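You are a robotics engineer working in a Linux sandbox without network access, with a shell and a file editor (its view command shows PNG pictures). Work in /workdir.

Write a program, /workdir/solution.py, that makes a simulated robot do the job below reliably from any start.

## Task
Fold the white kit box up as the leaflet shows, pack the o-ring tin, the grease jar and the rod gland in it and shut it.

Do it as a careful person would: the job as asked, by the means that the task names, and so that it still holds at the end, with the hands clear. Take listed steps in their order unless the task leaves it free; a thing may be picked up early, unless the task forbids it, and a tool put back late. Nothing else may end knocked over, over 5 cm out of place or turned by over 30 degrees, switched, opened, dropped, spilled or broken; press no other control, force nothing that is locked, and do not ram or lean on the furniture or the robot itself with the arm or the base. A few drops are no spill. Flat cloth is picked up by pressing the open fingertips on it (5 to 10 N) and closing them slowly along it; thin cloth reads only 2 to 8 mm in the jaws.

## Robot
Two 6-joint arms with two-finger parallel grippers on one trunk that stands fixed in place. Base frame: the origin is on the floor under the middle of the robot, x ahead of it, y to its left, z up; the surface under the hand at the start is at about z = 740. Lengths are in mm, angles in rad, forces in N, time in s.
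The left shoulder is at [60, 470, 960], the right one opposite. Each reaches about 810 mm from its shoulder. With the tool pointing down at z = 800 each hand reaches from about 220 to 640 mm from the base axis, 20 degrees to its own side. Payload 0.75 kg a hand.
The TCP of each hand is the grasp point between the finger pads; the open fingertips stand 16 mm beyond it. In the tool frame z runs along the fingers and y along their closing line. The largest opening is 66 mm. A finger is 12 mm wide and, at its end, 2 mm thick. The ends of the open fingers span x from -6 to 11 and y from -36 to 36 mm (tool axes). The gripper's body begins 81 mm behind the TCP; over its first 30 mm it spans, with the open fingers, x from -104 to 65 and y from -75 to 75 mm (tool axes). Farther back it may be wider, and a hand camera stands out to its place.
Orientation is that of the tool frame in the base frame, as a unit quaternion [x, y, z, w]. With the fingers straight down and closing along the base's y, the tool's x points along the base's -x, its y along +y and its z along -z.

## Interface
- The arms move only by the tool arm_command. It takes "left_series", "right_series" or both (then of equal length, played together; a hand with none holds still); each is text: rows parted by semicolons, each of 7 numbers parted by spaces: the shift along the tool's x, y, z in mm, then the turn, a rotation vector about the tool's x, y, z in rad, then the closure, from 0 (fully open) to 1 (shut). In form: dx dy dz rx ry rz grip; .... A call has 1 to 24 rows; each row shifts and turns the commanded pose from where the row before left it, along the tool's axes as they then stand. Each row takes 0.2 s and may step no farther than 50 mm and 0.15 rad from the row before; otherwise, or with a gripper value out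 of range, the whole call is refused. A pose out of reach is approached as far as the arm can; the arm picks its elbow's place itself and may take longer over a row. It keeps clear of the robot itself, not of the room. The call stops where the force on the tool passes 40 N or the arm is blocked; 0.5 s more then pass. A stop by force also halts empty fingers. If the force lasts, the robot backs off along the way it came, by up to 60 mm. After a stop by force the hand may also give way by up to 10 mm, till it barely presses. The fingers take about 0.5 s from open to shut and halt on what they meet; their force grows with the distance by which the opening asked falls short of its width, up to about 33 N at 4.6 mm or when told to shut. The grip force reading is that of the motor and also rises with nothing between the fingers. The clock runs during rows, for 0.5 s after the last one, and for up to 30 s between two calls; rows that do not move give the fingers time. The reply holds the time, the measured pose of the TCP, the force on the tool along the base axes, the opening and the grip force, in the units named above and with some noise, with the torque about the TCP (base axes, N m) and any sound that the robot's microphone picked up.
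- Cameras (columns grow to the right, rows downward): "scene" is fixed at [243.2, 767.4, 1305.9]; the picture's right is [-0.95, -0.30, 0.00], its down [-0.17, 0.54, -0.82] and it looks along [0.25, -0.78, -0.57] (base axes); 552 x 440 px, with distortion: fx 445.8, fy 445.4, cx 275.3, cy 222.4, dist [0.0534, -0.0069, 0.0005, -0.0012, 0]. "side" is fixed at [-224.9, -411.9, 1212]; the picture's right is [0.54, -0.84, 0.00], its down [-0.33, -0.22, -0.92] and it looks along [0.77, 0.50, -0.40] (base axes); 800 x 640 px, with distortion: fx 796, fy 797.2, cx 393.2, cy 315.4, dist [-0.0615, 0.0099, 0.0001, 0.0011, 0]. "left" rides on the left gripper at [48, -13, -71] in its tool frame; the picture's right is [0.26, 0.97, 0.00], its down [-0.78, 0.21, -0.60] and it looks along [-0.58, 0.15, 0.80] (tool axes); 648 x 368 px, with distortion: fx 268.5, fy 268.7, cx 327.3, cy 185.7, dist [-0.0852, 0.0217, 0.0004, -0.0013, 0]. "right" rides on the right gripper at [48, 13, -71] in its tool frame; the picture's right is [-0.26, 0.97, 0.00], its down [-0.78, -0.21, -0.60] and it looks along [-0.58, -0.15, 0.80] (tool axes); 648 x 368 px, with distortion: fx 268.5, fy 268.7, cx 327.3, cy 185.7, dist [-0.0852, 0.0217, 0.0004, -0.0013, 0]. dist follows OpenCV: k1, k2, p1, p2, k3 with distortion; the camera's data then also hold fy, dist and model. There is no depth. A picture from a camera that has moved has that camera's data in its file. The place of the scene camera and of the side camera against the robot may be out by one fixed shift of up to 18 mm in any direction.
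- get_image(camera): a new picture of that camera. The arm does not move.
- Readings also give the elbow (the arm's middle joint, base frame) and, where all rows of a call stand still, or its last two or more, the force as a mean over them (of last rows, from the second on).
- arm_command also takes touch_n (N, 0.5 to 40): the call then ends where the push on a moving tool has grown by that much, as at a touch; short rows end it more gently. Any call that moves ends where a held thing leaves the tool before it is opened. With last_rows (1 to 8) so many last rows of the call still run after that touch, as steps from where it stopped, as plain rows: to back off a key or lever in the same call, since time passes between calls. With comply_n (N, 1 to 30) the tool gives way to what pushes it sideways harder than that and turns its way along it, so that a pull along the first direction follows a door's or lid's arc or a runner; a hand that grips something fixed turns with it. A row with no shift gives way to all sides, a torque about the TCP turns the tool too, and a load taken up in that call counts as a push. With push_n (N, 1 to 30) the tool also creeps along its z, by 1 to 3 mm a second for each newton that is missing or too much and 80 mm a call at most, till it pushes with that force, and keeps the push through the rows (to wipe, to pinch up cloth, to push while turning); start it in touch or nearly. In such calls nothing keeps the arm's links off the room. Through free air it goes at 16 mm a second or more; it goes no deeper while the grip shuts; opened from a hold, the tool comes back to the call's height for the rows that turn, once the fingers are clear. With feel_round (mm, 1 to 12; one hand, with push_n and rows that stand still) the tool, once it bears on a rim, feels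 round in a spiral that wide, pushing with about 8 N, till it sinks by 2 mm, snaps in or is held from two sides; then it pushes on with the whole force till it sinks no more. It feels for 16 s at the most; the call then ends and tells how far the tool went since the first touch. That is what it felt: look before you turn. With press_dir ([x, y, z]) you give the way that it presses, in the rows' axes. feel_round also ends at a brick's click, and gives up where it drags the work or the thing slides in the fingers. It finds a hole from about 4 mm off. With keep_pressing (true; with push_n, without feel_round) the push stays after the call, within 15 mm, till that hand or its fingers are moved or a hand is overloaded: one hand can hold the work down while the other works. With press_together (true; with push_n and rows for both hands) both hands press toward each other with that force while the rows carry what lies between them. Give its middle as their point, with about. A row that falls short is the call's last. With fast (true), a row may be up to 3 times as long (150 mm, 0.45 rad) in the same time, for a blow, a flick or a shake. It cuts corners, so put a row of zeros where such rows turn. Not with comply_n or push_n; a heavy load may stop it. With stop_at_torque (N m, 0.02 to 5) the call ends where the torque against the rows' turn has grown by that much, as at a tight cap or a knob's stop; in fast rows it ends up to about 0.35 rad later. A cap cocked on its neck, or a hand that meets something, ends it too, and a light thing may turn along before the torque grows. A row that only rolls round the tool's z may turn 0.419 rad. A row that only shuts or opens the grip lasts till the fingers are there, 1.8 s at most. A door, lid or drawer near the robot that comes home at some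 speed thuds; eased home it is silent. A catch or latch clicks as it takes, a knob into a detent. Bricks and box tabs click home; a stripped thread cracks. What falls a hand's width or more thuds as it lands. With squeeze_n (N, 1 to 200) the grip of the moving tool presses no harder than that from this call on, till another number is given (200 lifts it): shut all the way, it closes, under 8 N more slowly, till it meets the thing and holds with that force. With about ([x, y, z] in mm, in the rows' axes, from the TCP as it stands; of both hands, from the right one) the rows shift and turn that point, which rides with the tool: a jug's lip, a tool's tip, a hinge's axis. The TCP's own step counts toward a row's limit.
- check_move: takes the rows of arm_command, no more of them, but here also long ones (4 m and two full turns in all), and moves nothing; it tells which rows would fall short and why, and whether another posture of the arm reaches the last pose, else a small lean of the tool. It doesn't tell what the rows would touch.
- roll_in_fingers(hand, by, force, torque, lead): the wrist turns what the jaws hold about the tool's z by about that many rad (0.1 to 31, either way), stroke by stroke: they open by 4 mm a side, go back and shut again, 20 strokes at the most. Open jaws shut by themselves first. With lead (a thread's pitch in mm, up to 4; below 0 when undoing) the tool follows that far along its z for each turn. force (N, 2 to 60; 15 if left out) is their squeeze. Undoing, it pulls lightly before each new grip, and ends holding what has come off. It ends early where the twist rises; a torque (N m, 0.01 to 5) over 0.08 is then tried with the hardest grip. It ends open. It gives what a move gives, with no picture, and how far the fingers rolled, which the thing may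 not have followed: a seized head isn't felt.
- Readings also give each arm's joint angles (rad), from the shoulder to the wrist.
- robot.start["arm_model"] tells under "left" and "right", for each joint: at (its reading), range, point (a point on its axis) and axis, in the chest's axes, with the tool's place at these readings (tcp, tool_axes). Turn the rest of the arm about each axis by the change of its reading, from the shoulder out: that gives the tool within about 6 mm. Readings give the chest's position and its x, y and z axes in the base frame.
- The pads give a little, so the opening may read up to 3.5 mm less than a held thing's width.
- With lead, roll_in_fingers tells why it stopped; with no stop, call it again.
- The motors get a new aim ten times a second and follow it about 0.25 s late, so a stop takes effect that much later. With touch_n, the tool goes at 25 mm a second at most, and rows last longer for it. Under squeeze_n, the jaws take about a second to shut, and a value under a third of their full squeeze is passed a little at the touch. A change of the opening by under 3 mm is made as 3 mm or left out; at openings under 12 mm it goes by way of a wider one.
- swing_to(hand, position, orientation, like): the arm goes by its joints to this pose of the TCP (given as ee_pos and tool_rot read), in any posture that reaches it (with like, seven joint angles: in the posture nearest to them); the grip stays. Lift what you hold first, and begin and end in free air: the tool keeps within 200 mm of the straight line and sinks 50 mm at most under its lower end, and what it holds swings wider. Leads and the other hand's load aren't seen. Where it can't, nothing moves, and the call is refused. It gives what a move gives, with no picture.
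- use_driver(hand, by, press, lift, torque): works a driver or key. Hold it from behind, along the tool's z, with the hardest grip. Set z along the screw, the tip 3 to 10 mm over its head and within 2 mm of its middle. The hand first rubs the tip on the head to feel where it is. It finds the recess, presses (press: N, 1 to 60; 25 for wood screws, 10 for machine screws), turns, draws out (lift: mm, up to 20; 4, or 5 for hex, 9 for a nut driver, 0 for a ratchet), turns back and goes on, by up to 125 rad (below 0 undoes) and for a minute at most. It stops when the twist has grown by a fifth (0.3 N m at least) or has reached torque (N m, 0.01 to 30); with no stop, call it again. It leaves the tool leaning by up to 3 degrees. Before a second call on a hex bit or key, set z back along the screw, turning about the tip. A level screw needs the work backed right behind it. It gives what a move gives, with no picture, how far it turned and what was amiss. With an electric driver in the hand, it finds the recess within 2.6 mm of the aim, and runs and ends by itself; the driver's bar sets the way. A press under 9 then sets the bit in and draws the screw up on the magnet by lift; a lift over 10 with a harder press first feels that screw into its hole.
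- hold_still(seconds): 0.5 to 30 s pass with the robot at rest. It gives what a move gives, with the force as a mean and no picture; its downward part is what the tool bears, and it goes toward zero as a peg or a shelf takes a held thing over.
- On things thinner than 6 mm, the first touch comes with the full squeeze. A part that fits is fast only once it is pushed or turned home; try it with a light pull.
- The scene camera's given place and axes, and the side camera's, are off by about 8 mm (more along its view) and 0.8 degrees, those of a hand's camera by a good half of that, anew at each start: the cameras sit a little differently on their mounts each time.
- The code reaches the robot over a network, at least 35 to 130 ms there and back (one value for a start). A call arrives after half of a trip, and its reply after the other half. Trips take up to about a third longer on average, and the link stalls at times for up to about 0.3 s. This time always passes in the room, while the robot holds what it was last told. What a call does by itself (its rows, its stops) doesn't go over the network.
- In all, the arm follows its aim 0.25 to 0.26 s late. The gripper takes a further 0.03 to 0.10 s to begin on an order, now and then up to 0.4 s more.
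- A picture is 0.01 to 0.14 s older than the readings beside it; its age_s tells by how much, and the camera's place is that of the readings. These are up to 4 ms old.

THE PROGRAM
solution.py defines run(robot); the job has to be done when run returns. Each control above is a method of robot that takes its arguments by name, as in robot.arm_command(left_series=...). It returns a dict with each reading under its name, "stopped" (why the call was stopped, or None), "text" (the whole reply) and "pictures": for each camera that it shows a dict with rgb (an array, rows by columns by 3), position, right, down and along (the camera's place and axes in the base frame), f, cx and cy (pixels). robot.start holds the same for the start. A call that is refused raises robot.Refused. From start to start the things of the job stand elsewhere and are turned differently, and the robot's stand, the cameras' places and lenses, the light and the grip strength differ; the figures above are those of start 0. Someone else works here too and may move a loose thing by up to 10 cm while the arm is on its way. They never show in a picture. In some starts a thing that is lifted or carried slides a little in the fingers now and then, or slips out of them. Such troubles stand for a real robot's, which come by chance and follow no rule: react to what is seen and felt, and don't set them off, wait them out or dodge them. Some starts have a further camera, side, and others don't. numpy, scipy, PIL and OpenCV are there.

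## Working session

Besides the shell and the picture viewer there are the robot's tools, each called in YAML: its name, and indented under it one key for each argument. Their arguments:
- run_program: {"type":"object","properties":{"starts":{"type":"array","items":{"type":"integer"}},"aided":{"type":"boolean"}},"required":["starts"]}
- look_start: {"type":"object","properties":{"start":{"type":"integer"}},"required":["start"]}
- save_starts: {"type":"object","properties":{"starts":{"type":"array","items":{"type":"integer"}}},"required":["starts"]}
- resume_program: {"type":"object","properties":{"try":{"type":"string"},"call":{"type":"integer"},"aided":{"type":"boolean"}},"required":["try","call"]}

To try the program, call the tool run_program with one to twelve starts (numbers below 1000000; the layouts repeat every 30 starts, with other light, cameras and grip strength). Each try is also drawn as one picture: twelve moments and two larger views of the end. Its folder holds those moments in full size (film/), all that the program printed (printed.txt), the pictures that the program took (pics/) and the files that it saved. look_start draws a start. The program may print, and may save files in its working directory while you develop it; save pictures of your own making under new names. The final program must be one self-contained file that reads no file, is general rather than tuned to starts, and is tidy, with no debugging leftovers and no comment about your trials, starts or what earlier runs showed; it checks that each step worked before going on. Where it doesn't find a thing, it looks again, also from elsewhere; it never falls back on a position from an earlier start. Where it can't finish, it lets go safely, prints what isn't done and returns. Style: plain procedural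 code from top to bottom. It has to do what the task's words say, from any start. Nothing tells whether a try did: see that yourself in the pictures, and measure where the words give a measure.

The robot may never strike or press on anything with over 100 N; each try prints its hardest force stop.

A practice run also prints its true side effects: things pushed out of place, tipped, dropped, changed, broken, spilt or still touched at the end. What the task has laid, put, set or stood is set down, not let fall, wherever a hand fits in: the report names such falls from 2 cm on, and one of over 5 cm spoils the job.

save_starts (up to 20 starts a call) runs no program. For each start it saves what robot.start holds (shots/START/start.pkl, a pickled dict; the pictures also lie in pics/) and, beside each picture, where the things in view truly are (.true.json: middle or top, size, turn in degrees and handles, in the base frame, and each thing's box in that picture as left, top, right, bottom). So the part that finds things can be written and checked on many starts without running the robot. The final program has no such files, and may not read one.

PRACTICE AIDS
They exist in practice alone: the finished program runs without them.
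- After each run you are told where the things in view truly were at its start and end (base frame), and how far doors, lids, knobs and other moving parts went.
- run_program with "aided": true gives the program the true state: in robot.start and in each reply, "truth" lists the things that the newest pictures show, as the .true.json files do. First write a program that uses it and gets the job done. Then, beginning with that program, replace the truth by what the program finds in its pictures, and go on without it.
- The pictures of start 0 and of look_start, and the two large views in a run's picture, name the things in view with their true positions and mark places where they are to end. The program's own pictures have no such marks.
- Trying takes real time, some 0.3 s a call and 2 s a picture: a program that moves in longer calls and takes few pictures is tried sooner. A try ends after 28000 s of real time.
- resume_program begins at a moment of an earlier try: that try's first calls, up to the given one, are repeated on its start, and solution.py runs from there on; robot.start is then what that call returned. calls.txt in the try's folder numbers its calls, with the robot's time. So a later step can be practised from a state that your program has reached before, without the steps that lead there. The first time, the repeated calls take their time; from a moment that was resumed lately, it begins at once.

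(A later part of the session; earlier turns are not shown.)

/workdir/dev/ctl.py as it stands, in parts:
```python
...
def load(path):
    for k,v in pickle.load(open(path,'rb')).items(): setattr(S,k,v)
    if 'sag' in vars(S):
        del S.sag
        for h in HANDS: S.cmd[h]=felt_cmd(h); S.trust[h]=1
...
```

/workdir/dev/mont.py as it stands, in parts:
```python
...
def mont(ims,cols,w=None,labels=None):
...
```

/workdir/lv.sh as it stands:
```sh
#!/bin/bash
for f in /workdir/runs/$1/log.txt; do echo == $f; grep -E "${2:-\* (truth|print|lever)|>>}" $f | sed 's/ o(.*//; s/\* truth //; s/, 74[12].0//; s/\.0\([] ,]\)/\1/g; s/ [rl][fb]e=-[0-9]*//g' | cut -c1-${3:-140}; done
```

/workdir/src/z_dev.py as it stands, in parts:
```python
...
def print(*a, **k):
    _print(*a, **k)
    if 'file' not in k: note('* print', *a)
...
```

run_program:
  starts: [2,13,6,10,11,14]
  aided: true

```text
start 2: the program ran to its end; ended at 1096 s after 628 calls; force stops 0; side effects: none; picture: runs/087_start2/film.png
truly, at the start (base frame, mm): white kit box middle [327.0, 68.0, 741.0], turned -17.0 degrees; o-ring tin middle [379.0, -245.0, 751.0], turned -63.0 degrees; white kit box inside top [328.0, 69.0, 743.0], turned -17.0 degrees; grease jar middle [431.0, -143.0, 752.0], turned -85.0 degrees; rod gland middle [525.0, -182.0, 751.0], turned -127.0 degrees; white kit box right side middle [445.0, 32.0, 741.0], turned to 0.0 degrees (shut 90.0, open 0.0); white kit box back wall middle [361.0, 176.0, 741.0], turned to -0.0 degrees (shut 90.0, open 0.0); white kit box front wall middle [294.0, -41.0, 741.0], turned to -0.0 degrees (shut 90.0, open 0.0); white kit box left side middle [210.0, 104.0, 741.0], turned to 0.0 degrees (shut 90.0, open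 0.0); white kit box wall top middle [286.0, -69.0, 741.0], turned to -0.0 degrees (shut 90.0, open 0.0); white kit box right back ear middle [478.0, 139.0, 741.0], turned to 0.0 degrees (shut 90.0, open 0.0); white kit box right front ear middle [412.0, -76.0, 741.0], turned to -0.0 degrees (shut 90.0, open 0.0); white kit box inner wall middle [277.0, -97.0, 741.0], turned to -0.0 degrees (shut 90.0, open 0.0); white kit box left back ear middle [243.0, 211.0, 741.0], turned to 0.0 degrees (shut 90.0, open 0.0); white kit box left front ear middle [177.0, -4.0, 741.0], turned to -0.0 degrees (shut 90.0, open 0.0); white kit box lid middle [392.0, 279.0, 741.0], turned to 0.0 degrees (shut 90.0, open 0.0)
truly, at the end (base frame, mm): white kit box middle [363.0, -10.0, 741.0], turned -15.0 degrees; o-ring tin middle [314.0, -9.0, 754.0], turned -113.0 degrees; white kit box inside top [363.0, -9.0, 743.0], turned -15.0 degrees; grease jar middle [371.0, 1.0, 755.0], turned -141.0 degrees; rod gland middle [412.0, -34.0, 754.0], turned -173.0 degrees; white kit box wall top middle [341.0, -91.0, 795.0], turned to 85.1 degrees (shut 90.0, open 0.0); white kit box front wall middle [341.0, -94.0, 768.0], turned to 89.5 degrees (shut 90.0, open 0.0); white kit box lid flap middle [344.0, -83.0, 773.0], turned to 87.6 degrees (shut 90.0, open 0.0); white kit box inner wall middle [342.0, -87.0, 769.0], turned to 94.1 degrees (shut 90.0, open 0.0); white kit box left front ear middle [277.0, -73.0, 768.0], turned to 89.6 degrees (shut 90.0, open 0.0); white kit box right front ear middle [406.0, -108.0, 768.0], turned to 89.6 degrees (shut 90.0, open 0.0); white kit box lid middle [365.0, -3.0, 795.0], turned to 92.1 degrees (shut 90.0, open 0.0); white kit box left lid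 wing middle [275.0, 17.0, 774.0], turned to 88.6 degrees (shut 90.0, open 0.0); white kit box left side middle [270.0, 15.0, 768.0], turned to 89.8 degrees (shut 90.0, open 0.0); white kit box right lid wing middle [454.0, -31.0, 774.0], turned to 88.1 degrees (shut 90.0, open 0.0); white kit box right side middle [456.0, -35.0, 768.0], turned to 89.8 degrees (shut 90.0, open 0.0)
truly, parts that move: white kit box right side turns from 90 (shut) to 0 (open) degrees: 0 at the start, 0 to 158.7 on the way, 89.8 at the end; white kit box back wall turns from 90 (shut) to 0 (open) degrees: -0 at the start, -2.7 to 90.5 on the way, 87.6 at the end; white kit box front wall turns from 90 (shut) to 0 (open) degrees: -0 at the start, -0.3 to 90.5 on the way, 89.5 at the end; white kit box left side turns from 90 (shut) to 0 (open) degrees: 0 at the start, 0 to 158.6 on the way, 89.8 at the end; white kit box wall top turns from 90 (shut) to 0 (open) degrees: -0 at the start, -0.4 to 97.9 on the way, 85.1 at the end; white kit box right back ear turns from 90 (shut) to 0 (open) degrees: 0 at the start, -67.2 to 155.9 on the way, 89.5 at the end; white kit box right front ear turns from 90 (shut) to 0 (open) degrees: -0 at the start, -70.4 to 155.3 on the way, 89.6 at the end; white kit box inner wall turns from 90 (shut) to 0 (open) degrees: -0 at the start, -0 to 109.2 on the way, 94.1 at the end
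The box is folded, packed and shut.

start 13: the program ran to its end; ended at 1161 s after 658 calls; force stops 0; side effects: none; picture: runs/087_start13/film.png
truly, at the start (base frame, mm): white kit box middle [418.0, 53.0, 741.0], turned -11.0 degrees; o-ring tin middle [311.0, -264.0, 751.0], turned -135.0 degrees; white kit box inside top [419.0, 54.0, 743.0], turned -11.0 degrees; grease jar middle [469.0, -228.0, 752.0], turned 2.0 degrees; rod gland middle [547.0, -319.0, 751.0], turned 169.0 degrees; white kit box front wall middle [397.0, -58.0, 741.0], turned to -0.0 degrees (shut 90.0, open 0.0); white kit box left front ear middle [276.0, -34.0, 741.0], turned to -0.0 degrees (shut 90.0, open 0.0); white kit box left side middle [298.0, 76.0, 741.0], turned to 0.0 degrees (shut 90.0, open 0.0); white kit box wall top middle [391.0, -88.0, 741.0], turned to -0.0 degrees (shut 90.0, open 0.0); white kit box inner wall middle [385.0, -117.0, 741.0], turned to -0.0 degrees (shut 90.0, open 0.0); white kit box left back ear middle [319.0, 187.0, 741.0], turned to 0.0 degrees (shut 90.0, open 0.0); white kit box back wall middle [440.0, 164.0, 741.0], turned to -0.0 degrees (shut 90.0, open 0.0); white kit box right front ear middle [518.0, -81.0, 741.0], turned to -0.0 degrees (shut 90.0, open 0.0); white kit box right side middle [539.0, 29.0, 741.0], turned to 0.0 degrees (shut 90.0, open 0.0); white kit box right back ear middle [561.0, 140.0, 741.0], turned to 0.0 degrees (shut 90.0, open 0.0); white kit box lid middle [461.0, 270.0, 741.0], turned to 0.0 degrees (shut 90.0, open 0.0)
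truly, at the end (base frame, mm): white kit box middle [366.0, -12.0, 741.0], turned -15.0 degrees; o-ring tin middle [315.0, -9.0, 754.0], turned 171.0 degrees; white kit box inside top [366.0, -10.0, 743.0], turned -15.0 degrees; grease jar middle [371.0, -1.0, 755.0], turned -42.0 degrees; rod gland middle [413.0, -36.0, 754.0], turned 137.0 degrees; white kit box wall top middle [344.0, -93.0, 795.0], turned to 86.7 degrees (shut 90.0, open 0.0); white kit box front wall middle [343.0, -96.0, 768.0], turned to 89.5 degrees (shut 90.0, open 0.0); white kit box lid flap middle [346.0, -85.0, 774.0], turned to 87.8 degrees (shut 90.0, open 0.0); white kit box inner wall middle [345.0, -89.0, 769.0], turned to 92.6 degrees (shut 90.0, open 0.0); white kit box left front ear middle [279.0, -75.0, 768.0], turned to 89.6 degrees (shut 90.0, open 0.0); white kit box right front ear middle [409.0, -110.0, 768.0], turned to 89.6 degrees (shut 90.0, open 0.0); white kit box lid middle [367.0, -5.0, 795.0], turned to 91.8 degrees (shut 90.0, open 0.0); white kit box left lid wing middle [277.0, 15.0, 775.0], turned to 88.9 degrees (shut 90.0, open 0.0); white kit box left side middle [272.0, 13.0, 768.0], turned to 89.6 degrees (shut 90.0, open 0.0); white kit box right lid wing middle [456.0, -33.0, 775.0], turned to 88.0 degrees (shut 90.0, open 0.0); white kit box right side middle [459.0, -37.0, 768.0], turned to 89.7 degrees (shut 90.0, open 0.0)
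truly, parts that move: white kit box front wall turns from 90 (shut) to 0 (open) degrees: -0 at the start, -0.1 to 90.5 on the way, 89.5 at the end; white kit box left front ear turns from 90 (shut) to 0 (open) degrees: -0 at the start, -47.6 to 156 on the way, 89.6 at the end; white kit box left side turns from 90 (shut) to 0 (open) degrees: 0 at the start, 0 to 152.1 on the way, 89.6 at the end; white kit box wall top turns from 90 (shut) to 0 (open) degrees: -0 at the start, -0.4 to 98.1 on the way, 86.7 at the end; white kit box inner wall turns from 90 (shut) to 0 (open) degrees: -0 at the start, -0 to 105.2 on the way, 92.6 at the end; white kit box left back ear turns from 90 (shut) to 0 (open) degrees: 0 at the start, -47.5 to 155.1 on the way, 89.5 at the end; white kit box back wall turns from 90 (shut) to 0 (open) degrees: -0 at the start, -2.6 to 90.5 on the way, 87.5 at the end; white kit box right front ear turns from 90 (shut) to 0 (open) degrees: -0 at the start, -66.8 to 156.4 on the way, 89.6 at the end
The box is folded, packed and shut.

start 6: the program ran to its end; ended at 1103 s after 624 calls; force stops 0; side effects: none; picture: runs/087_start6/film.png
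truly, at the start (base frame, mm): white kit box middle [455.0, 185.0, 741.0], turned 11.0 degrees; o-ring tin middle [289.0, -164.0, 751.0], turned -85.0 degrees; white kit box inside top [455.0, 186.0, 743.0], turned 11.0 degrees; grease jar middle [384.0, -243.0, 752.0], turned 120.0 degrees; rod gland middle [501.0, -144.0, 751.0], turned 26.0 degrees; white kit box left side middle [334.0, 162.0, 741.0], turned to 0.0 degrees (shut 90.0, open 0.0); white kit box left front ear middle [355.0, 52.0, 741.0], turned to -0.0 degrees (shut 90.0, open 0.0); white kit box left back ear middle [314.0, 273.0, 741.0], turned to 0.0 degrees (shut 90.0, open 0.0); white kit box inner wall middle [487.0, 15.0, 741.0], turned to -0.0 degrees (shut 90.0, open 0.0); white kit box front wall middle [476.0, 73.0, 741.0], turned to -0.0 degrees (shut 90.0, open 0.0); white kit box wall top middle [482.0, 44.0, 741.0], turned to -0.0 degrees (shut 90.0, open 0.0); white kit box back wall middle [434.0, 296.0, 741.0], turned to -0.0 degrees (shut 90.0, open 0.0); white kit box left lid wing middle [303.0, 385.0, 741.0], turned to 0.0 degrees (shut 90.0, open 0.0); white kit box right side middle [576.0, 207.0, 741.0], turned to 0.0 degrees (shut 90.0, open 0.0); white kit box right front ear middle [597.0, 97.0, 741.0], turned to -0.0 degrees (shut 90.0, open 0.0); white kit box lid middle [415.0, 402.0, 741.0], turned to 0.0 degrees (shut 90.0, open 0.0)
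truly, at the end (base frame, mm): white kit box middle [362.0, -13.0, 741.0], turned -16.0 degrees; o-ring tin middle [314.0, -9.0, 754.0], turned -152.0 degrees; white kit box inside top [363.0, -11.0, 743.0], turned -16.0 degrees; grease jar middle [371.0, -1.0, 755.0], turned 70.0 degrees; rod gland middle [412.0, -37.0, 754.0], turned -25.0 degrees; white kit box wall top middle [340.0, -93.0, 795.0], turned to 84.7 degrees (shut 90.0, open 0.0); white kit box front wall middle [339.0, -96.0, 768.0], turned to 89.5 degrees (shut 90.0, open 0.0); white kit box lid flap middle [342.0, -85.0, 773.0], turned to 87.6 degrees (shut 90.0, open 0.0); white kit box inner wall middle [341.0, -90.0, 769.0], turned to 94.5 degrees (shut 90.0, open 0.0); white kit box left front ear middle [275.0, -75.0, 768.0], turned to 89.6 degrees (shut 90.0, open 0.0); white kit box right front ear middle [404.0, -111.0, 768.0], turned to 89.6 degrees (shut 90.0, open 0.0); white kit box lid middle [364.0, -6.0, 795.0], turned to 92.1 degrees (shut 90.0, open 0.0); white kit box left lid wing middle [274.0, 16.0, 774.0], turned to 88.9 degrees (shut 90.0, open 0.0); white kit box left side middle [269.0, 13.0, 768.0], turned to 89.8 degrees (shut 90.0, open 0.0); white kit box right lid wing middle [452.0, -34.0, 774.0], turned to 88.1 degrees (shut 90.0, open 0.0); white kit box right side middle [455.0, -39.0, 768.0], turned to 89.8 degrees (shut 90.0, open 0.0)
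truly, parts that move: white kit box left side turns from 90 (shut) to 0 (open) degrees: 0 at the start, 0 to 158.7 on the way, 89.8 at the end; white kit box left front ear turns from 90 (shut) to 0 (open) degrees: -0 at the start, -70.5 to 156.5 on the way, 89.6 at the end; white kit box left back ear turns from 90 (shut) to 0 (open) degrees: 0 at the start, -70.4 to 156.7 on the way, 89.5 at the end; white kit box inner wall turns from 90 (shut) to 0 (open) degrees: -0 at the start, -0 to 109.3 on the way, 94.5 at the end; white kit box front wall turns from 90 (shut) to 0 (open) degrees: -0 at the start, -0.1 to 90.5 on the way, 89.5 at the end; white kit box wall top turns from 90 (shut) to 0 (open) degrees: -0 at the start, -0.3 to 98 on the way, 84.7 at the end; white kit box back wall turns from 90 (shut) to 0 (open) degrees: -0 at the start, -1.2 to 90.5 on the way, 87.6 at the end; white kit box left lid wing turns from 90 (shut) to 0 (open) degrees: 0 at the start, 0 to 152.6 on the way, 88.9 at the end
The box is folded, packed and shut.

start 10: the program ran to its end; ended at 1221 s after 717 calls; force stops 0; side effects: none; picture: runs/087_start10/film.png
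truly, at the start (base frame, mm): white kit box middle [455.0, 169.0, 741.0], turned -21.0 degrees; o-ring tin middle [439.0, -183.0, 751.0], turned 9.0 degrees; white kit box inside top [456.0, 171.0, 743.0], turned -21.0 degrees; grease jar middle [534.0, -103.0, 752.0], turned -73.0 degrees; rod gland middle [518.0, -231.0, 751.0], turned -58.0 degrees; white kit box inner wall middle [393.0, 8.0, 741.0], turned to -0.0 degrees (shut 90.0, open 0.0); white kit box left front ear middle [300.0, 108.0, 741.0], turned to -0.0 degrees (shut 90.0, open 0.0); white kit box wall top middle [404.0, 36.0, 741.0], turned to -0.0 degrees (shut 90.0, open 0.0); white kit box left side middle [340.0, 214.0, 741.0], turned to 0.0 degrees (shut 90.0, open 0.0); white kit box front wall middle [414.0, 64.0, 741.0], turned to -0.0 degrees (shut 90.0, open 0.0); white kit box left back ear middle [381.0, 319.0, 741.0], turned to 0.0 degrees (shut 90.0, open 0.0); white kit box right front ear middle [529.0, 20.0, 741.0], turned to -0.0 degrees (shut 90.0, open 0.0); white kit box back wall middle [496.0, 275.0, 741.0], turned to -0.0 degrees (shut 90.0, open 0.0); white kit box right side middle [570.0, 125.0, 741.0], turned to 0.0 degrees (shut 90.0, open 0.0); white kit box left lid wing middle [430.0, 419.0, 741.0], turned to 0.0 degrees (shut 90.0, open 0.0); white kit box right back ear middle [610.0, 230.0, 741.0], turned to 0.0 degrees (shut 90.0, open 0.0)
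truly, at the end (base frame, mm): white kit box middle [364.0, -14.0, 741.0], turned -14.0 degrees; o-ring tin middle [316.0, -10.0, 754.0], turned -42.0 degrees; white kit box inside top [365.0, -12.0, 743.0], turned -14.0 degrees; grease jar middle [373.0, -2.0, 755.0], turned -76.0 degrees; rod gland middle [411.0, -35.0, 754.0], turned -103.0 degrees; white kit box wall top middle [344.0, -94.0, 795.0], turned to 85.0 degrees (shut 90.0, open 0.0); white kit box front wall middle [343.0, -98.0, 768.0], turned to 89.5 degrees (shut 90.0, open 0.0); white kit box lid flap middle [346.0, -86.0, 774.0], turned to 87.7 degrees (shut 90.0, open 0.0); white kit box left front ear middle [279.0, -78.0, 768.0], turned to 89.6 degrees (shut 90.0, open 0.0); white kit box inner wall middle [345.0, -91.0, 769.0], turned to 94.2 degrees (shut 90.0, open 0.0); white kit box right front ear middle [409.0, -111.0, 768.0], turned to 89.6 degrees (shut 90.0, open 0.0); white kit box lid middle [366.0, -7.0, 795.0], turned to 92.0 degrees (shut 90.0, open 0.0); white kit box left lid wing middle [276.0, 13.0, 775.0], turned to 89.3 degrees (shut 90.0, open 0.0); white kit box left side middle [271.0, 10.0, 768.0], turned to 89.9 degrees (shut 90.0, open 0.0); white kit box right lid wing middle [455.0, -33.0, 775.0], turned to 88.3 degrees (shut 90.0, open 0.0); white kit box right side middle [458.0, -37.0, 768.0], turned to 89.8 degrees (shut 90.0, open 0.0)
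truly, parts that move: white kit box inner wall turns from 90 (shut) to 0 (open) degrees: -0 at the start, -0 to 109.3 on the way, 94.2 at the end; white kit box left front ear turns from 90 (shut) to 0 (open) degrees: -0 at the start, -74.2 to 156.2 on the way, 89.6 at the end; white kit box wall top turns from 90 (shut) to 0 (open) degrees: -0 at the start, -0.4 to 98 on the way, 85 at the end; white kit box left side turns from 90 (shut) to 0 (open) degrees: 0 at the start, 0 to 159.8 on the way, 89.9 at the end; white kit box front wall turns from 90 (shut) to 0 (open) degrees: -0 at the start, -1 to 90.5 on the way, 89.5 at the end; white kit box left back ear turns from 90 (shut) to 0 (open) degrees: 0 at the start, -74.1 to 156.6 on the way, 89.5 at the end; white kit box right front ear turns from 90 (shut) to 0 (open) degrees: -0 at the start, -69.6 to 155.4 on the way, 89.6 at the end; white kit box back wall turns from 90 (shut) to 0 (open) degrees: -0 at the start, -2.2 to 90.5 on the way, 87.6 at the end
making room for the blank: stopped in row 3 (right hand): the held thing left the tool; the commanded pose is now the measured one; trying again
The box is folded, packed and shut.

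start 11: the program ran to its end; ended at 1135 s after 647 calls; force stops 2, the hardest at 40 N; side effects: none; picture: runs/087_start11/film.png
truly, at the start (base frame, mm): white kit box middle [411.0, 10.0, 741.0], turned 0.0 degrees; o-ring tin middle [415.0, -220.0, 751.0], turned -117.0 degrees; white kit box inside top [411.0, 11.0, 743.0], turned 0.0 degrees; grease jar middle [394.0, -332.0, 752.0], turned 31.0 degrees; rod gland middle [535.0, -248.0, 751.0], turned -79.0 degrees; white kit box left side middle [288.0, 9.0, 741.0], turned to 0.0 degrees (shut 90.0, open 0.0); white kit box left back ear middle [287.0, 121.0, 741.0], turned to 0.0 degrees (shut 90.0, open 0.0); white kit box left front ear middle [289.0, -104.0, 741.0], turned to -0.0 degrees (shut 90.0, open 0.0); white kit box back wall middle [410.0, 123.0, 741.0], turned to -0.0 degrees (shut 90.0, open 0.0); white kit box front wall middle [412.0, -104.0, 741.0], turned to -0.0 degrees (shut 90.0, open 0.0); white kit box wall top middle [412.0, -134.0, 741.0], turned to -0.0 degrees (shut 90.0, open 0.0); white kit box inner wall middle [413.0, -163.0, 741.0], turned to -0.0 degrees (shut 90.0, open 0.0); white kit box left lid wing middle [297.0, 233.0, 741.0], turned to 0.0 degrees (shut 90.0, open 0.0); white kit box right side middle [534.0, 11.0, 741.0], turned to 0.0 degrees (shut 90.0, open 0.0); white kit box lid middle [409.0, 231.0, 741.0], turned to 0.0 degrees (shut 90.0, open 0.0); white kit box right back ear middle [533.0, 123.0, 741.0], turned to 0.0 degrees (shut 90.0, open 0.0)
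truly, at the end (base frame, mm): white kit box middle [362.0, -15.0, 741.0], turned -15.0 degrees; o-ring tin middle [312.0, -14.0, 754.0], turned -138.0 degrees; white kit box inside top [362.0, -13.0, 743.0], turned -15.0 degrees; grease jar middle [367.0, -4.0, 755.0], turned -6.0 degrees; rod gland middle [411.0, -38.0, 754.0], turned -119.0 degrees; white kit box wall top middle [340.0, -96.0, 795.0], turned to 85.8 degrees (shut 90.0, open 0.0); white kit box front wall middle [340.0, -99.0, 768.0], turned to 89.5 degrees (shut 90.0, open 0.0); white kit box lid flap middle [343.0, -88.0, 774.0], turned to 87.9 degrees (shut 90.0, open 0.0); white kit box inner wall middle [341.0, -92.0, 769.0], turned to 93.4 degrees (shut 90.0, open 0.0); white kit box left front ear middle [276.0, -78.0, 768.0], turned to 89.6 degrees (shut 90.0, open 0.0); white kit box right front ear middle [405.0, -113.0, 768.0], turned to 89.6 degrees (shut 90.0, open 0.0); white kit box lid middle [364.0, -8.0, 796.0], turned to 91.7 degrees (shut 90.0, open 0.0); white kit box left lid wing middle [274.0, 12.0, 775.0], turned to 89.2 degrees (shut 90.0, open 0.0); white kit box left side middle [269.0, 10.0, 768.0], turned to 89.8 degrees (shut 90.0, open 0.0); white kit box right lid wing middle [452.0, -35.0, 775.0], turned to 88.1 degrees (shut 90.0, open 0.0); white kit box right side middle [455.0, -40.0, 768.0], turned to 89.9 degrees (shut 90.0, open 0.0)
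truly, parts that move: white kit box left side turns from 90 (shut) to 0 (open) degrees: 0 at the start, 0 to 158.2 on the way, 89.8 at the end; white kit box left back ear turns from 90 (shut) to 0 (open) degrees: 0 at the start, -68.8 to 156.2 on the way, 89.5 at the end; white kit box left front ear turns from 90 (shut) to 0 (open) degrees: -0 at the start, -68.8 to 156.9 on the way, 89.6 at the end; white kit box back wall turns from 90 (shut) to 0 (open) degrees: -0 at the start, -3.4 to 90.5 on the way, 87.5 at the end; white kit box front wall turns from 90 (shut) to 0 (open) degrees: -0 at the start, -0.2 to 90.5 on the way, 89.5 at the end; white kit box wall top turns from 90 (shut) to 0 (open) degrees: -0 at the start, -0.4 to 97.6 on the way, 85.8 at the end; white kit box inner wall turns from 90 (shut) to 0 (open) degrees: -0 at the start, -0 to 107.7 on the way, 93.4 at the end; white kit box left lid wing turns from 90 (shut) to 0 (open) degrees: 0 at the start, 0 to 153.6 on the way, 89.2 at the end
folding up the left side: stopped in row 12 (right hand): the force on the tool passed its limit at 40 N (the readings are from after the stop); the commanded pose is now the measured one; trying again
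folding up the left side: stopped in row 12 (left hand): the force on the tool passed its limit at 40 N (the readings are from after the stop); the commanded pose is now the measured one; trying again
The box is folded, packed and shut.

start 14: the program ran to its end; ended at 1211 s after 690 calls; force stops 0; side effects: none; picture: runs/087_start14/film.png
truly, at the start (base frame, mm): white kit box middle [394.0, 176.0, 741.0], turned 2.0 degrees; o-ring tin middle [342.0, -240.0, 751.0], turned -35.0 degrees; white kit box inside top [394.0, 178.0, 743.0], turned 2.0 degrees; grease jar middle [422.0, -163.0, 752.0], turned 94.0 degrees; rod gland middle [517.0, -145.0, 751.0], turned 100.0 degrees; white kit box front wall middle [397.0, 63.0, 741.0], turned to -0.0 degrees (shut 90.0, open 0.0); white kit box left side middle [271.0, 173.0, 741.0], turned to 0.0 degrees (shut 90.0, open 0.0); white kit box back wall middle [390.0, 289.0, 741.0], turned to -0.0 degrees (shut 90.0, open 0.0); white kit box right side middle [517.0, 180.0, 741.0], turned to 0.0 degrees (shut 90.0, open 0.0); white kit box wall top middle [398.0, 33.0, 741.0], turned to -0.0 degrees (shut 90.0, open 0.0); white kit box left front ear middle [274.0, 60.0, 741.0], turned to -0.0 degrees (shut 90.0, open 0.0); white kit box left back ear middle [267.0, 285.0, 741.0], turned to 0.0 degrees (shut 90.0, open 0.0); white kit box inner wall middle [399.0, 4.0, 741.0], turned to -0.0 degrees (shut 90.0, open 0.0); white kit box right front ear middle [520.0, 67.0, 741.0], turned to -0.0 degrees (shut 90.0, open 0.0); white kit box right back ear middle [513.0, 292.0, 741.0], turned to 0.0 degrees (shut 90.0, open 0.0); white kit box lid middle [387.0, 397.0, 741.0], turned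 to 0.0 degrees (shut 90.0, open 0.0)
truly, at the end (base frame, mm): white kit box middle [361.0, -14.0, 741.0], turned -15.0 degrees; o-ring tin middle [313.0, -10.0, 754.0], turned -60.0 degrees; white kit box inside top [361.0, -12.0, 743.0], turned -15.0 degrees; grease jar middle [370.0, -2.0, 755.0], turned 37.0 degrees; rod gland middle [410.0, -38.0, 754.0], turned 50.0 degrees; white kit box wall top middle [339.0, -94.0, 795.0], turned to 84.8 degrees (shut 90.0, open 0.0); white kit box front wall middle [338.0, -98.0, 768.0], turned to 89.5 degrees (shut 90.0, open 0.0); white kit box lid flap middle [341.0, -86.0, 772.0], turned to 87.3 degrees (shut 90.0, open 0.0); white kit box inner wall middle [340.0, -91.0, 769.0], turned to 94.4 degrees (shut 90.0, open 0.0); white kit box left front ear middle [274.0, -77.0, 768.0], turned to 89.6 degrees (shut 90.0, open 0.0); white kit box right front ear middle [404.0, -112.0, 768.0], turned to 89.6 degrees (shut 90.0, open 0.0); white kit box lid middle [363.0, -7.0, 794.0], turned to 92.4 degrees (shut 90.0, open 0.0); white kit box left lid wing middle [273.0, 14.0, 774.0], turned to 89.1 degrees (shut 90.0, open 0.0); white kit box left side middle [268.0, 12.0, 768.0], turned to 89.9 degrees (shut 90.0, open 0.0); white kit box right lid wing middle [451.0, -35.0, 774.0], turned to 88.1 degrees (shut 90.0, open 0.0); white kit box right side middle [454.0, -39.0, 768.0], turned to 89.9 degrees (shut 90.0, open 0.0)
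truly, parts that move: white kit box front wall turns from 90 (shut) to 0 (open) degrees: -0 at the start, -0.2 to 90.5 on the way, 89.5 at the end; white kit box left side turns from 90 (shut) to 0 (open) degrees: 0 at the start, 0 to 158.6 on the way, 89.9 at the end; white kit box back wall turns from 90 (shut) to 0 (open) degrees: -0 at the start, -2.1 to 90.5 on the way, 87.6 at the end; white kit box right side turns from 90 (shut) to 0 (open) degrees: 0 at the start, 0 to 159 on the way, 89.9 at the end; white kit box wall top turns from 90 (shut) to 0 (open) degrees: -0 at the start, -0.4 to 97.9 on the way, 84.8 at the end; white kit box left front ear turns from 90 (shut) to 0 (open) degrees: -0 at the start, -70.2 to 156.5 on the way, 89.6 at the end; white kit box left back ear turns from 90 (shut) to 0 (open) degrees: 0 at the start, -70.2 to 157 on the way, 89.5 at the end; white kit box inner wall turns from 90 (shut) to 0 (open) degrees: -0 at the start, -0 to 110.3 on the way, 94.4 at the end
The box is folded, packed and shut.
```

```bash
cd /workdir && for s in 2 13 6 10 11 14; do echo == $s; grep -E "\* tabs (low|stuck|pinched)|\* pressed" runs/087_start$s/log.txt | sed -E 's/ tips.*//; s/\[[0-9., -]*\] tab/tab/; s/\* tabs //' | cut -d' ' -f2- | tr '\n' ';' | cut -c1-600; echo; done; grep -n -B6 -A3 "passed its limit" runs/087_start11/log.txt | cut -c1-200 | head -50
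```

```text
== 2
low tab [-54.6   4.3] op 33.1 0.4;stuck tab [-65.9   2.1] op 21.7 17.8;pinched tab [-80.2   1.5] op 8.4 18.3;* pressed 9 2;* pressed 13 2;* pressed 16 2;

== 13
low tab [-54.2   4.4] op 33.3 0.8;stuck tab [-61.1   2.3] op 25.9 18.5;stuck tab [-62.2   2.3] op 25.1 19.5;stuck tab [-62.8   2.2] op 24.5 19.2;stuck tab [-66.2   2.2] op 21.4 18.7;stuck tab [-65.    2.2] op 22.6 19.6;stuck tab [-69.5   2. ] op 18.6 22.0;pinched tab [-69.3   2.1] op 23.7 0.1;low tab [-56.6   7. ] op 33.0 0.0;pinched tab [-80.2   1. ] op 9.0 21.6;* pressed 9 2;* pressed 13 2;* pressed 16 2;

== 6
low tab [-53.3   5. ] op 34.2 0.4;pinched tab [-80.3   1.5] op 8.1 31.9;* pressed 9 2;* pressed 13 2;* pressed 16 2;

== 10
low tab [-54.3   4.5] op 35.1 0.2;pinched tab [-80.2   1.5] op 8.1 32.8;* pressed 9 2;* pressed 13 2;* pressed 16 2;

== 11
low tab [-53.4   5.5] op 34.0 1.9;pinched tab [-80.2   1.3] op 8.2 29.9;* pressed 9 2;* pressed 13 2;* pressed 16 2;

== 14
low tab [-53.9   5. ] op 34.8 0.6;pinched tab [-80.2   1.6] op 8.2 32.7;* pressed 9 2;* pressed 13 2;* pressed 16 2;

88-#99     lever_up/come_down/move l t=152 at [-125.7   72.5   32.1] err [-1.   1.8 -1. ] F [0.1, 2.5, 4.1] op 65.9 d 371
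89-#100     lever_up/come_down/travel r t=154 at [-124.7  -71.3  120.5] err [-0.   0.1  0.5] F [-9.7, -13.1, 2.3] op 66.0 d 432
90-#102     lever_up/come_down/move r t=156 at [-125.5  -70.7   34.3] err [-0.9  0.6  1.1] F [2.7, 4.0, 5.8] op 66.0 d 424
91-#103     lever_up/take_edge l t=159 at [-119.3   70.4   18.6] err [-4.9 -0.3 -0.4] F [-13.7, 7.3, 23.0] op 65.0 d 386
92-#105     raise_side/lever_up/lever l t=166 at [-114.3   74.2   22.3] err [-2.6 -0.9 -1.1] F [-9.5, 3.3, 17.9] op 60.1 d 402
93-#106 * lever left [-7.6 2.3|52.1 6.9] w60.1 g9 F21 8.0
94:#107 >> ['stopped in row 12 (right hand): the force on the tool passed its limit at 40 N (the readings are from after the stop); the commanded pose is now the measured one']
95-#107     lever_up/take_edge r t=169 at [-120.3  -70.7   19.7] err [0. 0. 0.] F [7.6, 5.7, 1.3] op 65.8 d 437
96:#107 * print folding up the left side: stopped in row 12 (right hand): the force on the tool passed its limit at 40 N (the readings are from after the stop); the commanded pose is now the measured 
97-#108     fold_tray/let_go l t=171 at [-116.5   68.7   26. ] err [-3.1 -5.3  3.1] F [2.6, -1.0, -8.5] op 46.1 d 402
98-#110     let_go/move l t=174 at [-107.4   84.7   93. ] err [ 0.1 -9.4 19.3] F [8.2, -9.9, -6.9] op 59.8 d 393
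99-#111     fold_tray/let_go r t=175 at [-121.   -71.2   20. ] err [-0.3 -0.4 -0.1] F [11.3, 11.2, -6.5] op 66.0 d 437
--
104-#116     let_go/withdraw/travel r t=182 at [-158.3 -245.9  262.6] err [-2.1 -1.8 -2.4] F [7.8, 7.4, 0.3] op 66.0 d 394
105-#119 * truth look [438.0, 38.0, 741.0] 0.0 0  o(335,-263,751|0) g(394,-332,752|0) r(535,-248,751|0)
106-#120     lever_up/come_down/travel l t=185 at [-123.8   71.7  118.7] err [ 0.9  1.  -1.3] F [2.6, -2.0, 6.0] op 65.8 d 381
107-#122     lever_up/come_down/move l t=187 at [-125.9   71.3   33.2] err [-1.2  0.5  0.1] F [2.8, 0.1, 4.2] op 65.8 d 372
108-#123     lever_up/come_down/travel r t=190 at [-123.8  -70.3  121.4] err [0.9 1.  1.4] F [-8.7, -12.1, 1.7] op 66.0 d 435
109-#125     lever_up/come_down/move r t=192 at [-126.2  -71.3   32.9] err [-1.5  0.1 -0.2] F [0.6, 0.7, 5.9] op 66.0 d 427
110:#126 >> ['stopped in row 12 (left hand): the force on the tool passed its limit at 40 N (the readings are from after the stop); the commanded pose is now the measured one']
111-#126     lever_up/take_edge l t=194 at [-121.5   69.6   19.3] err [0. 0. 0.] F [8.8, -6.7, 1.5] op 65.5 d 384
112:#126 * print folding up the left side: stopped in row 12 (left hand): the force on the tool passed its limit at 40 N (the readings are from after the stop); the commanded pose is now the measured 
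113-#127     fold_tray/let_go l t=195 at [-121.6   69.7   19.4] err [-0.   0.1  0.1] F [9.1, -5.7, 0.0] op 65.5 d 384
114-#129     let_go/move l t=198 at [-126.9   91.8   67.1] err [-4.9  1.6 -3.2] F [8.3, -9.9, -8.9] op 65.8 d 370
115-#130     fold_tray/let_go r t=199 at [-125.9  -70.8   31.8] err [0.4 0.8 0.3] F [6.6, 5.5, 0.0] op 66.0 d 427
```

```bash
cd /workdir && python3 - <<'E'
import re,glob,numpy as np,collections
mx=collections.defaultdict(list)
for f in sorted(glob.glob('runs/087_start*/log.txt')):
    out=[]
    for l in open(f):
        m=re.match(r'#\d+\s+(\S+) ([lr]) t=.* F \[(.*?)\]',l)
        if m:
            F=np.linalg.norm([float(v) for v in m.group(3).split(',')])
            mx[m.group(1).split('/')[-1] if m.group(1).split('/')[-1] not in ('move','travel') else m.group(1)].append(F)
            if m.group(1).endswith(('take_edge','lever')): out.append('%s%s%.0f'%(m.group(1).split('/')[-1][0],m.group(2),F))
    print(f.split('/')[1],' '.join(out))
for k,v in mx.items():
    if max(v)>27: print(k,len(v),np.round(np.sort(v)[-4:]))
E
./lv.sh '087_start11' '\* (lever|print)' 110 | head -30
```

```text
087_start10 tl14 ll18 tr26 ll15 ll9 tl18 ll13 lr18 ll11 lr16 ll9 lr22 tl16 ll17 tr24 ll12 ll8 tl20 ll21 lr26 ll12 lr16 ll12 lr22 tl22 ll19 tr29 ll5 ll8 tl23 ll18 lr20 ll6 lr9 ll9 lr8
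087_start11 tl28 ll21 tr10 tl11 tl25 ll24 tr23 ll15 ll13 tl25 ll21 lr25 ll11 lr15 ll17 lr22 tl23 ll21 tr32 ll2 ll8 tl24 ll21 lr21 ll2 lr7 ll8 lr9
087_start13 tl21 ll21 tr22 ll13 ll10 tl24 ll24 lr24 ll9 lr18 ll13 lr16 tl25 ll21 tr29 ll2 ll10 tl25 ll21 lr23 ll9 lr3 ll10 lr9
087_start14 tl17 ll18 tr21 ll15 ll8 tl17 ll13 lr17 ll6 lr16 ll16 lr19 tl16 ll21 tr24 ll13 ll10 tl17 ll26 lr27 ll12 lr10 ll14 lr21 tl24 ll21 tr25 ll3 ll12 tl24 ll19 lr17 ll6 lr5 ll7 lr11
087_start2 tl18 ll22 tr21 ll14 ll11 tl20 ll23 lr30 ll12 lr20 ll12 lr10 tl24 ll21 tr27 ll5 ll10 tl24 ll19 lr21 ll4 lr6 ll9 lr9
087_start6 tl24 ll21 tr25 ll13 ll10 tl21 ll23 lr30 ll16 lr12 ll11 lr20 tl22 ll22 tr27 ll6 ll11 tl18 ll20 lr16 ll4 lr7 ll9 lr9
survey/calibrate/travel 36 [26. 26. 26. 27.]
park/pick_up/travel 13 [18. 20. 22. 29.]
hold_down 121 [25. 25. 25. 27.]
slide_blank 66 [23. 23. 23. 27.]
fold_tray/calibrate/travel 72 [25. 25. 25. 28.]
lever_up/come_down/travel 32 [25. 27. 28. 28.]
take_edge 45 [28. 29. 29. 32.]
lever 127 [26. 27. 30. 30.]
fold_over 72 [28. 32. 33. 35.]
turn_ear 48 [26. 27. 28. 33.]
stand_front_wall 24 [23. 25. 25. 27.]
break_wall_top 18 [26. 28. 29. 30.]
seat_tabs 24 [24. 27. 28. 31.]
pack/put_down/travel 18 [27. 28. 29. 29.]
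shut_lid 6 [26. 26. 26. 27.]
== /workdir/runs/087_start11/log.txt
#106 * lever left [-7.6 2.3|52.1 6.9] w60.1 g9 F21 8.0
#107 * print folding up the left side: stopped in row 12 (right hand): the force on the tool passed its limit 
#126 * print folding up the left side: stopped in row 12 (left hand): the force on the tool passed its limit a
#148 * lever left [-9.9 2.3|51.9 7] w62.2 g5 F24 8.3
#156 * lever right [-12.1 3.0|52.5 0.7] w64.8 g6 F21 7.2
#158 * lever left [-1.8 3.0|45.3 25.3] w52.2 g7 F21 33.1
#159 * lever right [-3.4 4.0|45.1 27.6] w54.2 g4 F25 32.7
#229 * lever left [-12 3.3|52.4 7.8] w64.7 g5 F21 7.9
#237 * lever right [-7.1 3.4|52.5 0.6] w59.9 g7 F13 7.9
#239 * lever left [0.5 4.3|44.6 25.1] w48.8 g8 F21 37.5
#240 * lever right [2 4.5|46.2 25.5] w49 g8 F21 37.5
#647 * print The box is folded, packed and shut.
```

```bash
cd /workdir && cat dev/mont.py; ls dev; python3 - <<'E'
import pickle,collections
L=pickle.load(open('runs/087_start6/log.pkl','rb'))
print(len(L), collections.Counter((e['tag'][-3] if e['tag'][-2]=='snapshots' else e['tag'][-2], e['cam']) for e in L))
print([(e['call'],e['cam'][0]) for e in L if 'look' in e['tag'] and e['cam']=='left'])
print(L[-1]['truth'][0]); print({k:v for k,v in L[-1]['pic'].items() if k!='rgb'})
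E
```

```text
import cv2,numpy as np,sys,glob
def mont(ims,cols,w=None,labels=None):
    w=w or ims[0].shape[1]; out=[]
    for i,im in enumerate(ims):
        im=cv2.resize(im,(w,int(im.shape[0]*w/im.shape[1])),interpolation=cv2.INTER_AREA if w<im.shape[1] else cv2.INTER_CUBIC)
        if labels: cv2.putText(im,str(labels[i]),(4,16),0,0.55,(0,0,255),2)
        out.append(im)
    h=max(i.shape[0] for i in out); out=[np.pad(i,((0,h-i.shape[0]),(0,0),(0,0))) for i in out]
    while len(out)%cols: out.append(out[0]*0)
    return np.vstack([np.hstack(out[i:i+cols]) for i in range(0,len(out),cols)])
if __name__=='__main__':
    fs=sys.argv[3:]
    cv2.imwrite('/workdir/v/m.png',mont([cv2.imread(f) for f in fs],int(sys.argv[1]),int(sys.argv[2]),[f.split('/')[-1][:-4] for f in fs]))
aud.py
aud2.py
aud3.py
aud4.py
aud5.py
core.py
crop.py
ctl.py
dd.py
do.py
do2.py
do3.py
do4.py
do5.py
do6.py
e1.py
e10.py
e11.py
e12.py
e13.py
e14.py
e15.py
e16.py
e17.py
e18.py
e19.py
e2.py
e20.py
e21.py
e22.py
e23.py
e24.py
e25.py
e26.py
e27.py
e28.py
e29.py
e3.py
e4.py
e5.py
e6.py
e7.py
e8.py
e9.py
fing.py
fing2.py
fit0.py
fr.py
fr2.py
fr3.py
fr4.py
hull.py
kin.py
kin2.py
lay.py
lib.py
lv.py
mock.py
model.py
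mont.py
o3.py
ops.py
opt.py
opt2.py
q.py
q2.py
rv.py
st.py
stiff.py
stiff2.py
t2.py
t3.py
t4.py
view.py
vis.py
x1.py
x2.py
x2h.py
x3.py
190 Counter({('look', 'left'): 28, ('look', 'right'): 28, ('look', 'scene'): 28, ('find_items', 'right'): 18, ('glance', 'right'): 18, ('glance', 'left'): 17, ('learn_from_blank', 'left'): 11, ('learn_from_blank', 'right'): 11, ('tabs', 'scene'): 8, ('peek', 'scene'): 6, ('find_item_below', 'right'): 5, ('fingers', 'left'): 4, ('fingers', 'right'): 4, ('survey', 'left'): 1, ('survey', 'right'): 1, ('survey', 'scene'): 1, ('survey', 'side'): 1})
[(24, 'l'), (47, 'l'), (66, 'l'), (81, 'l'), (145, 'l'), (160, 'l'), (179, 'l'), (194, 'l'), (226, 'l'), (241, 'l'), (258, 'l'), (277, 'l'), (296, 'l'), (311, 'l'), (331, 'l'), (351, 'l'), (365, 'l'), (381, 'l'), (399, 'l'), (441, 'l'), (453, 'l'), (467, 'l'), (511, 'l'), (523, 'l'), (546, 'l'), (569, 'l'), (592, 'l'), (622, 'l')]
{'name': 'white kit box', 'centre': [362.0, -13.0, 741.0], 'size': [193.0, 173.0, 3.0], 'yaw': -16.0, 'tilt': 0, 'foot_top_z': [740.0, 743.0]}
{'position': array([-179.7, -402.8, 1336.5]), 'right': array([ 0.6239, -0.7815,  0.    ]), 'down': array([-0.4259, -0.3399, -0.8385]), 'along': array([ 0.6553,  0.5231, -0.5449]), 'f': 568.2, 'cx': 275.3, 'cy': 222.4, 'fy': 567.8, 'dist': array([ 0.0534, -0.0069,  0.0005, -0.0012,  0.    ]), 'model': 'radial', 'age_s': 0.099}
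```

```bash
cd /workdir && cat > dev/show.py <<'E'
import pickle,sys,cv2,numpy as np
sys.path.insert(0,'/workdir/dev')
from mont import mont
run=sys.argv[1]; calls=[int(c) for c in sys.argv[4:]]
L={e['call']:e for e in pickle.load(open('/workdir/runs/%s/log.pkl'%run,'rb'))}
cv2.imwrite('/workdir/v/m.png',mont([cv2.imdecode(L[c]['pic']['rgb'],1)[...,::-1].copy() for c in calls],int(sys.argv[2]),int(sys.argv[3]),calls))
E
python3 dev/show.py 087_start6 2 648 145 146 241 242 351 352 381 382
```

```text
(no output)
```

View /workdir/v/m.png

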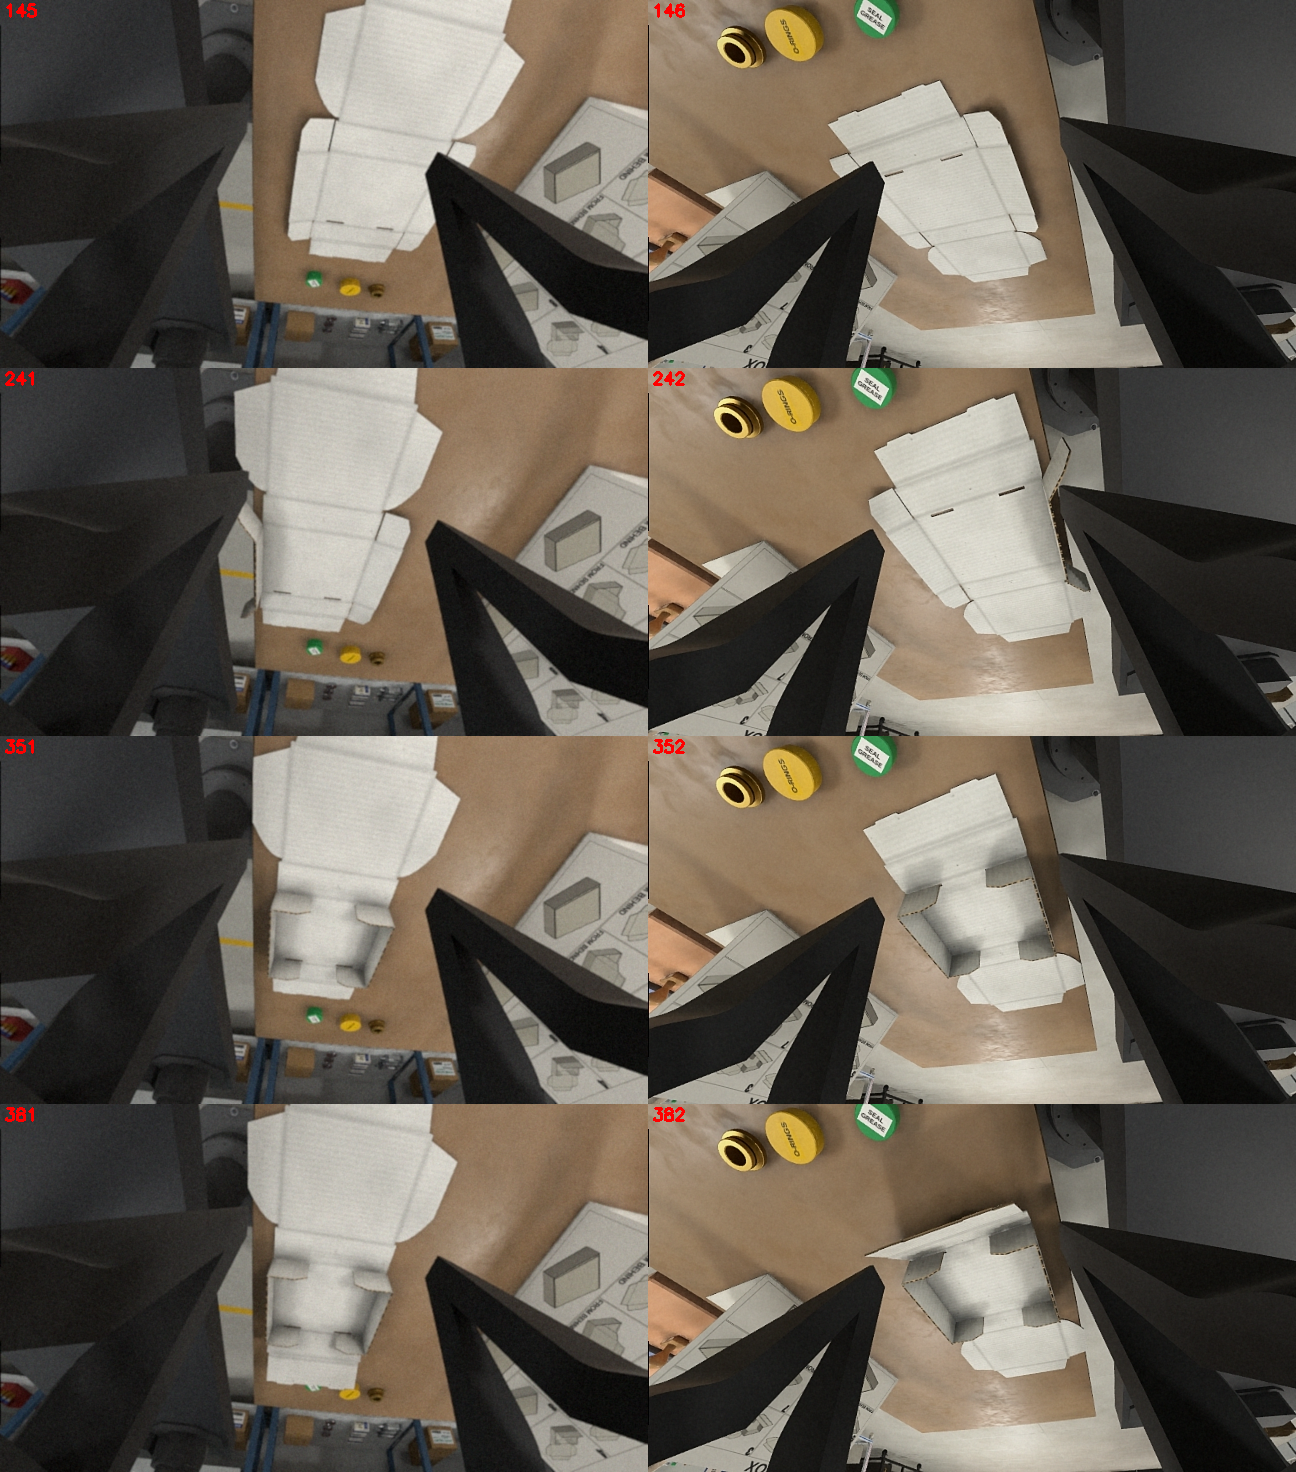

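```bash
cd /workdir && python3 dev/show.py 087_start6 2 648 399 400 467 468 511 512 622 623
```

```text
(no output)
```

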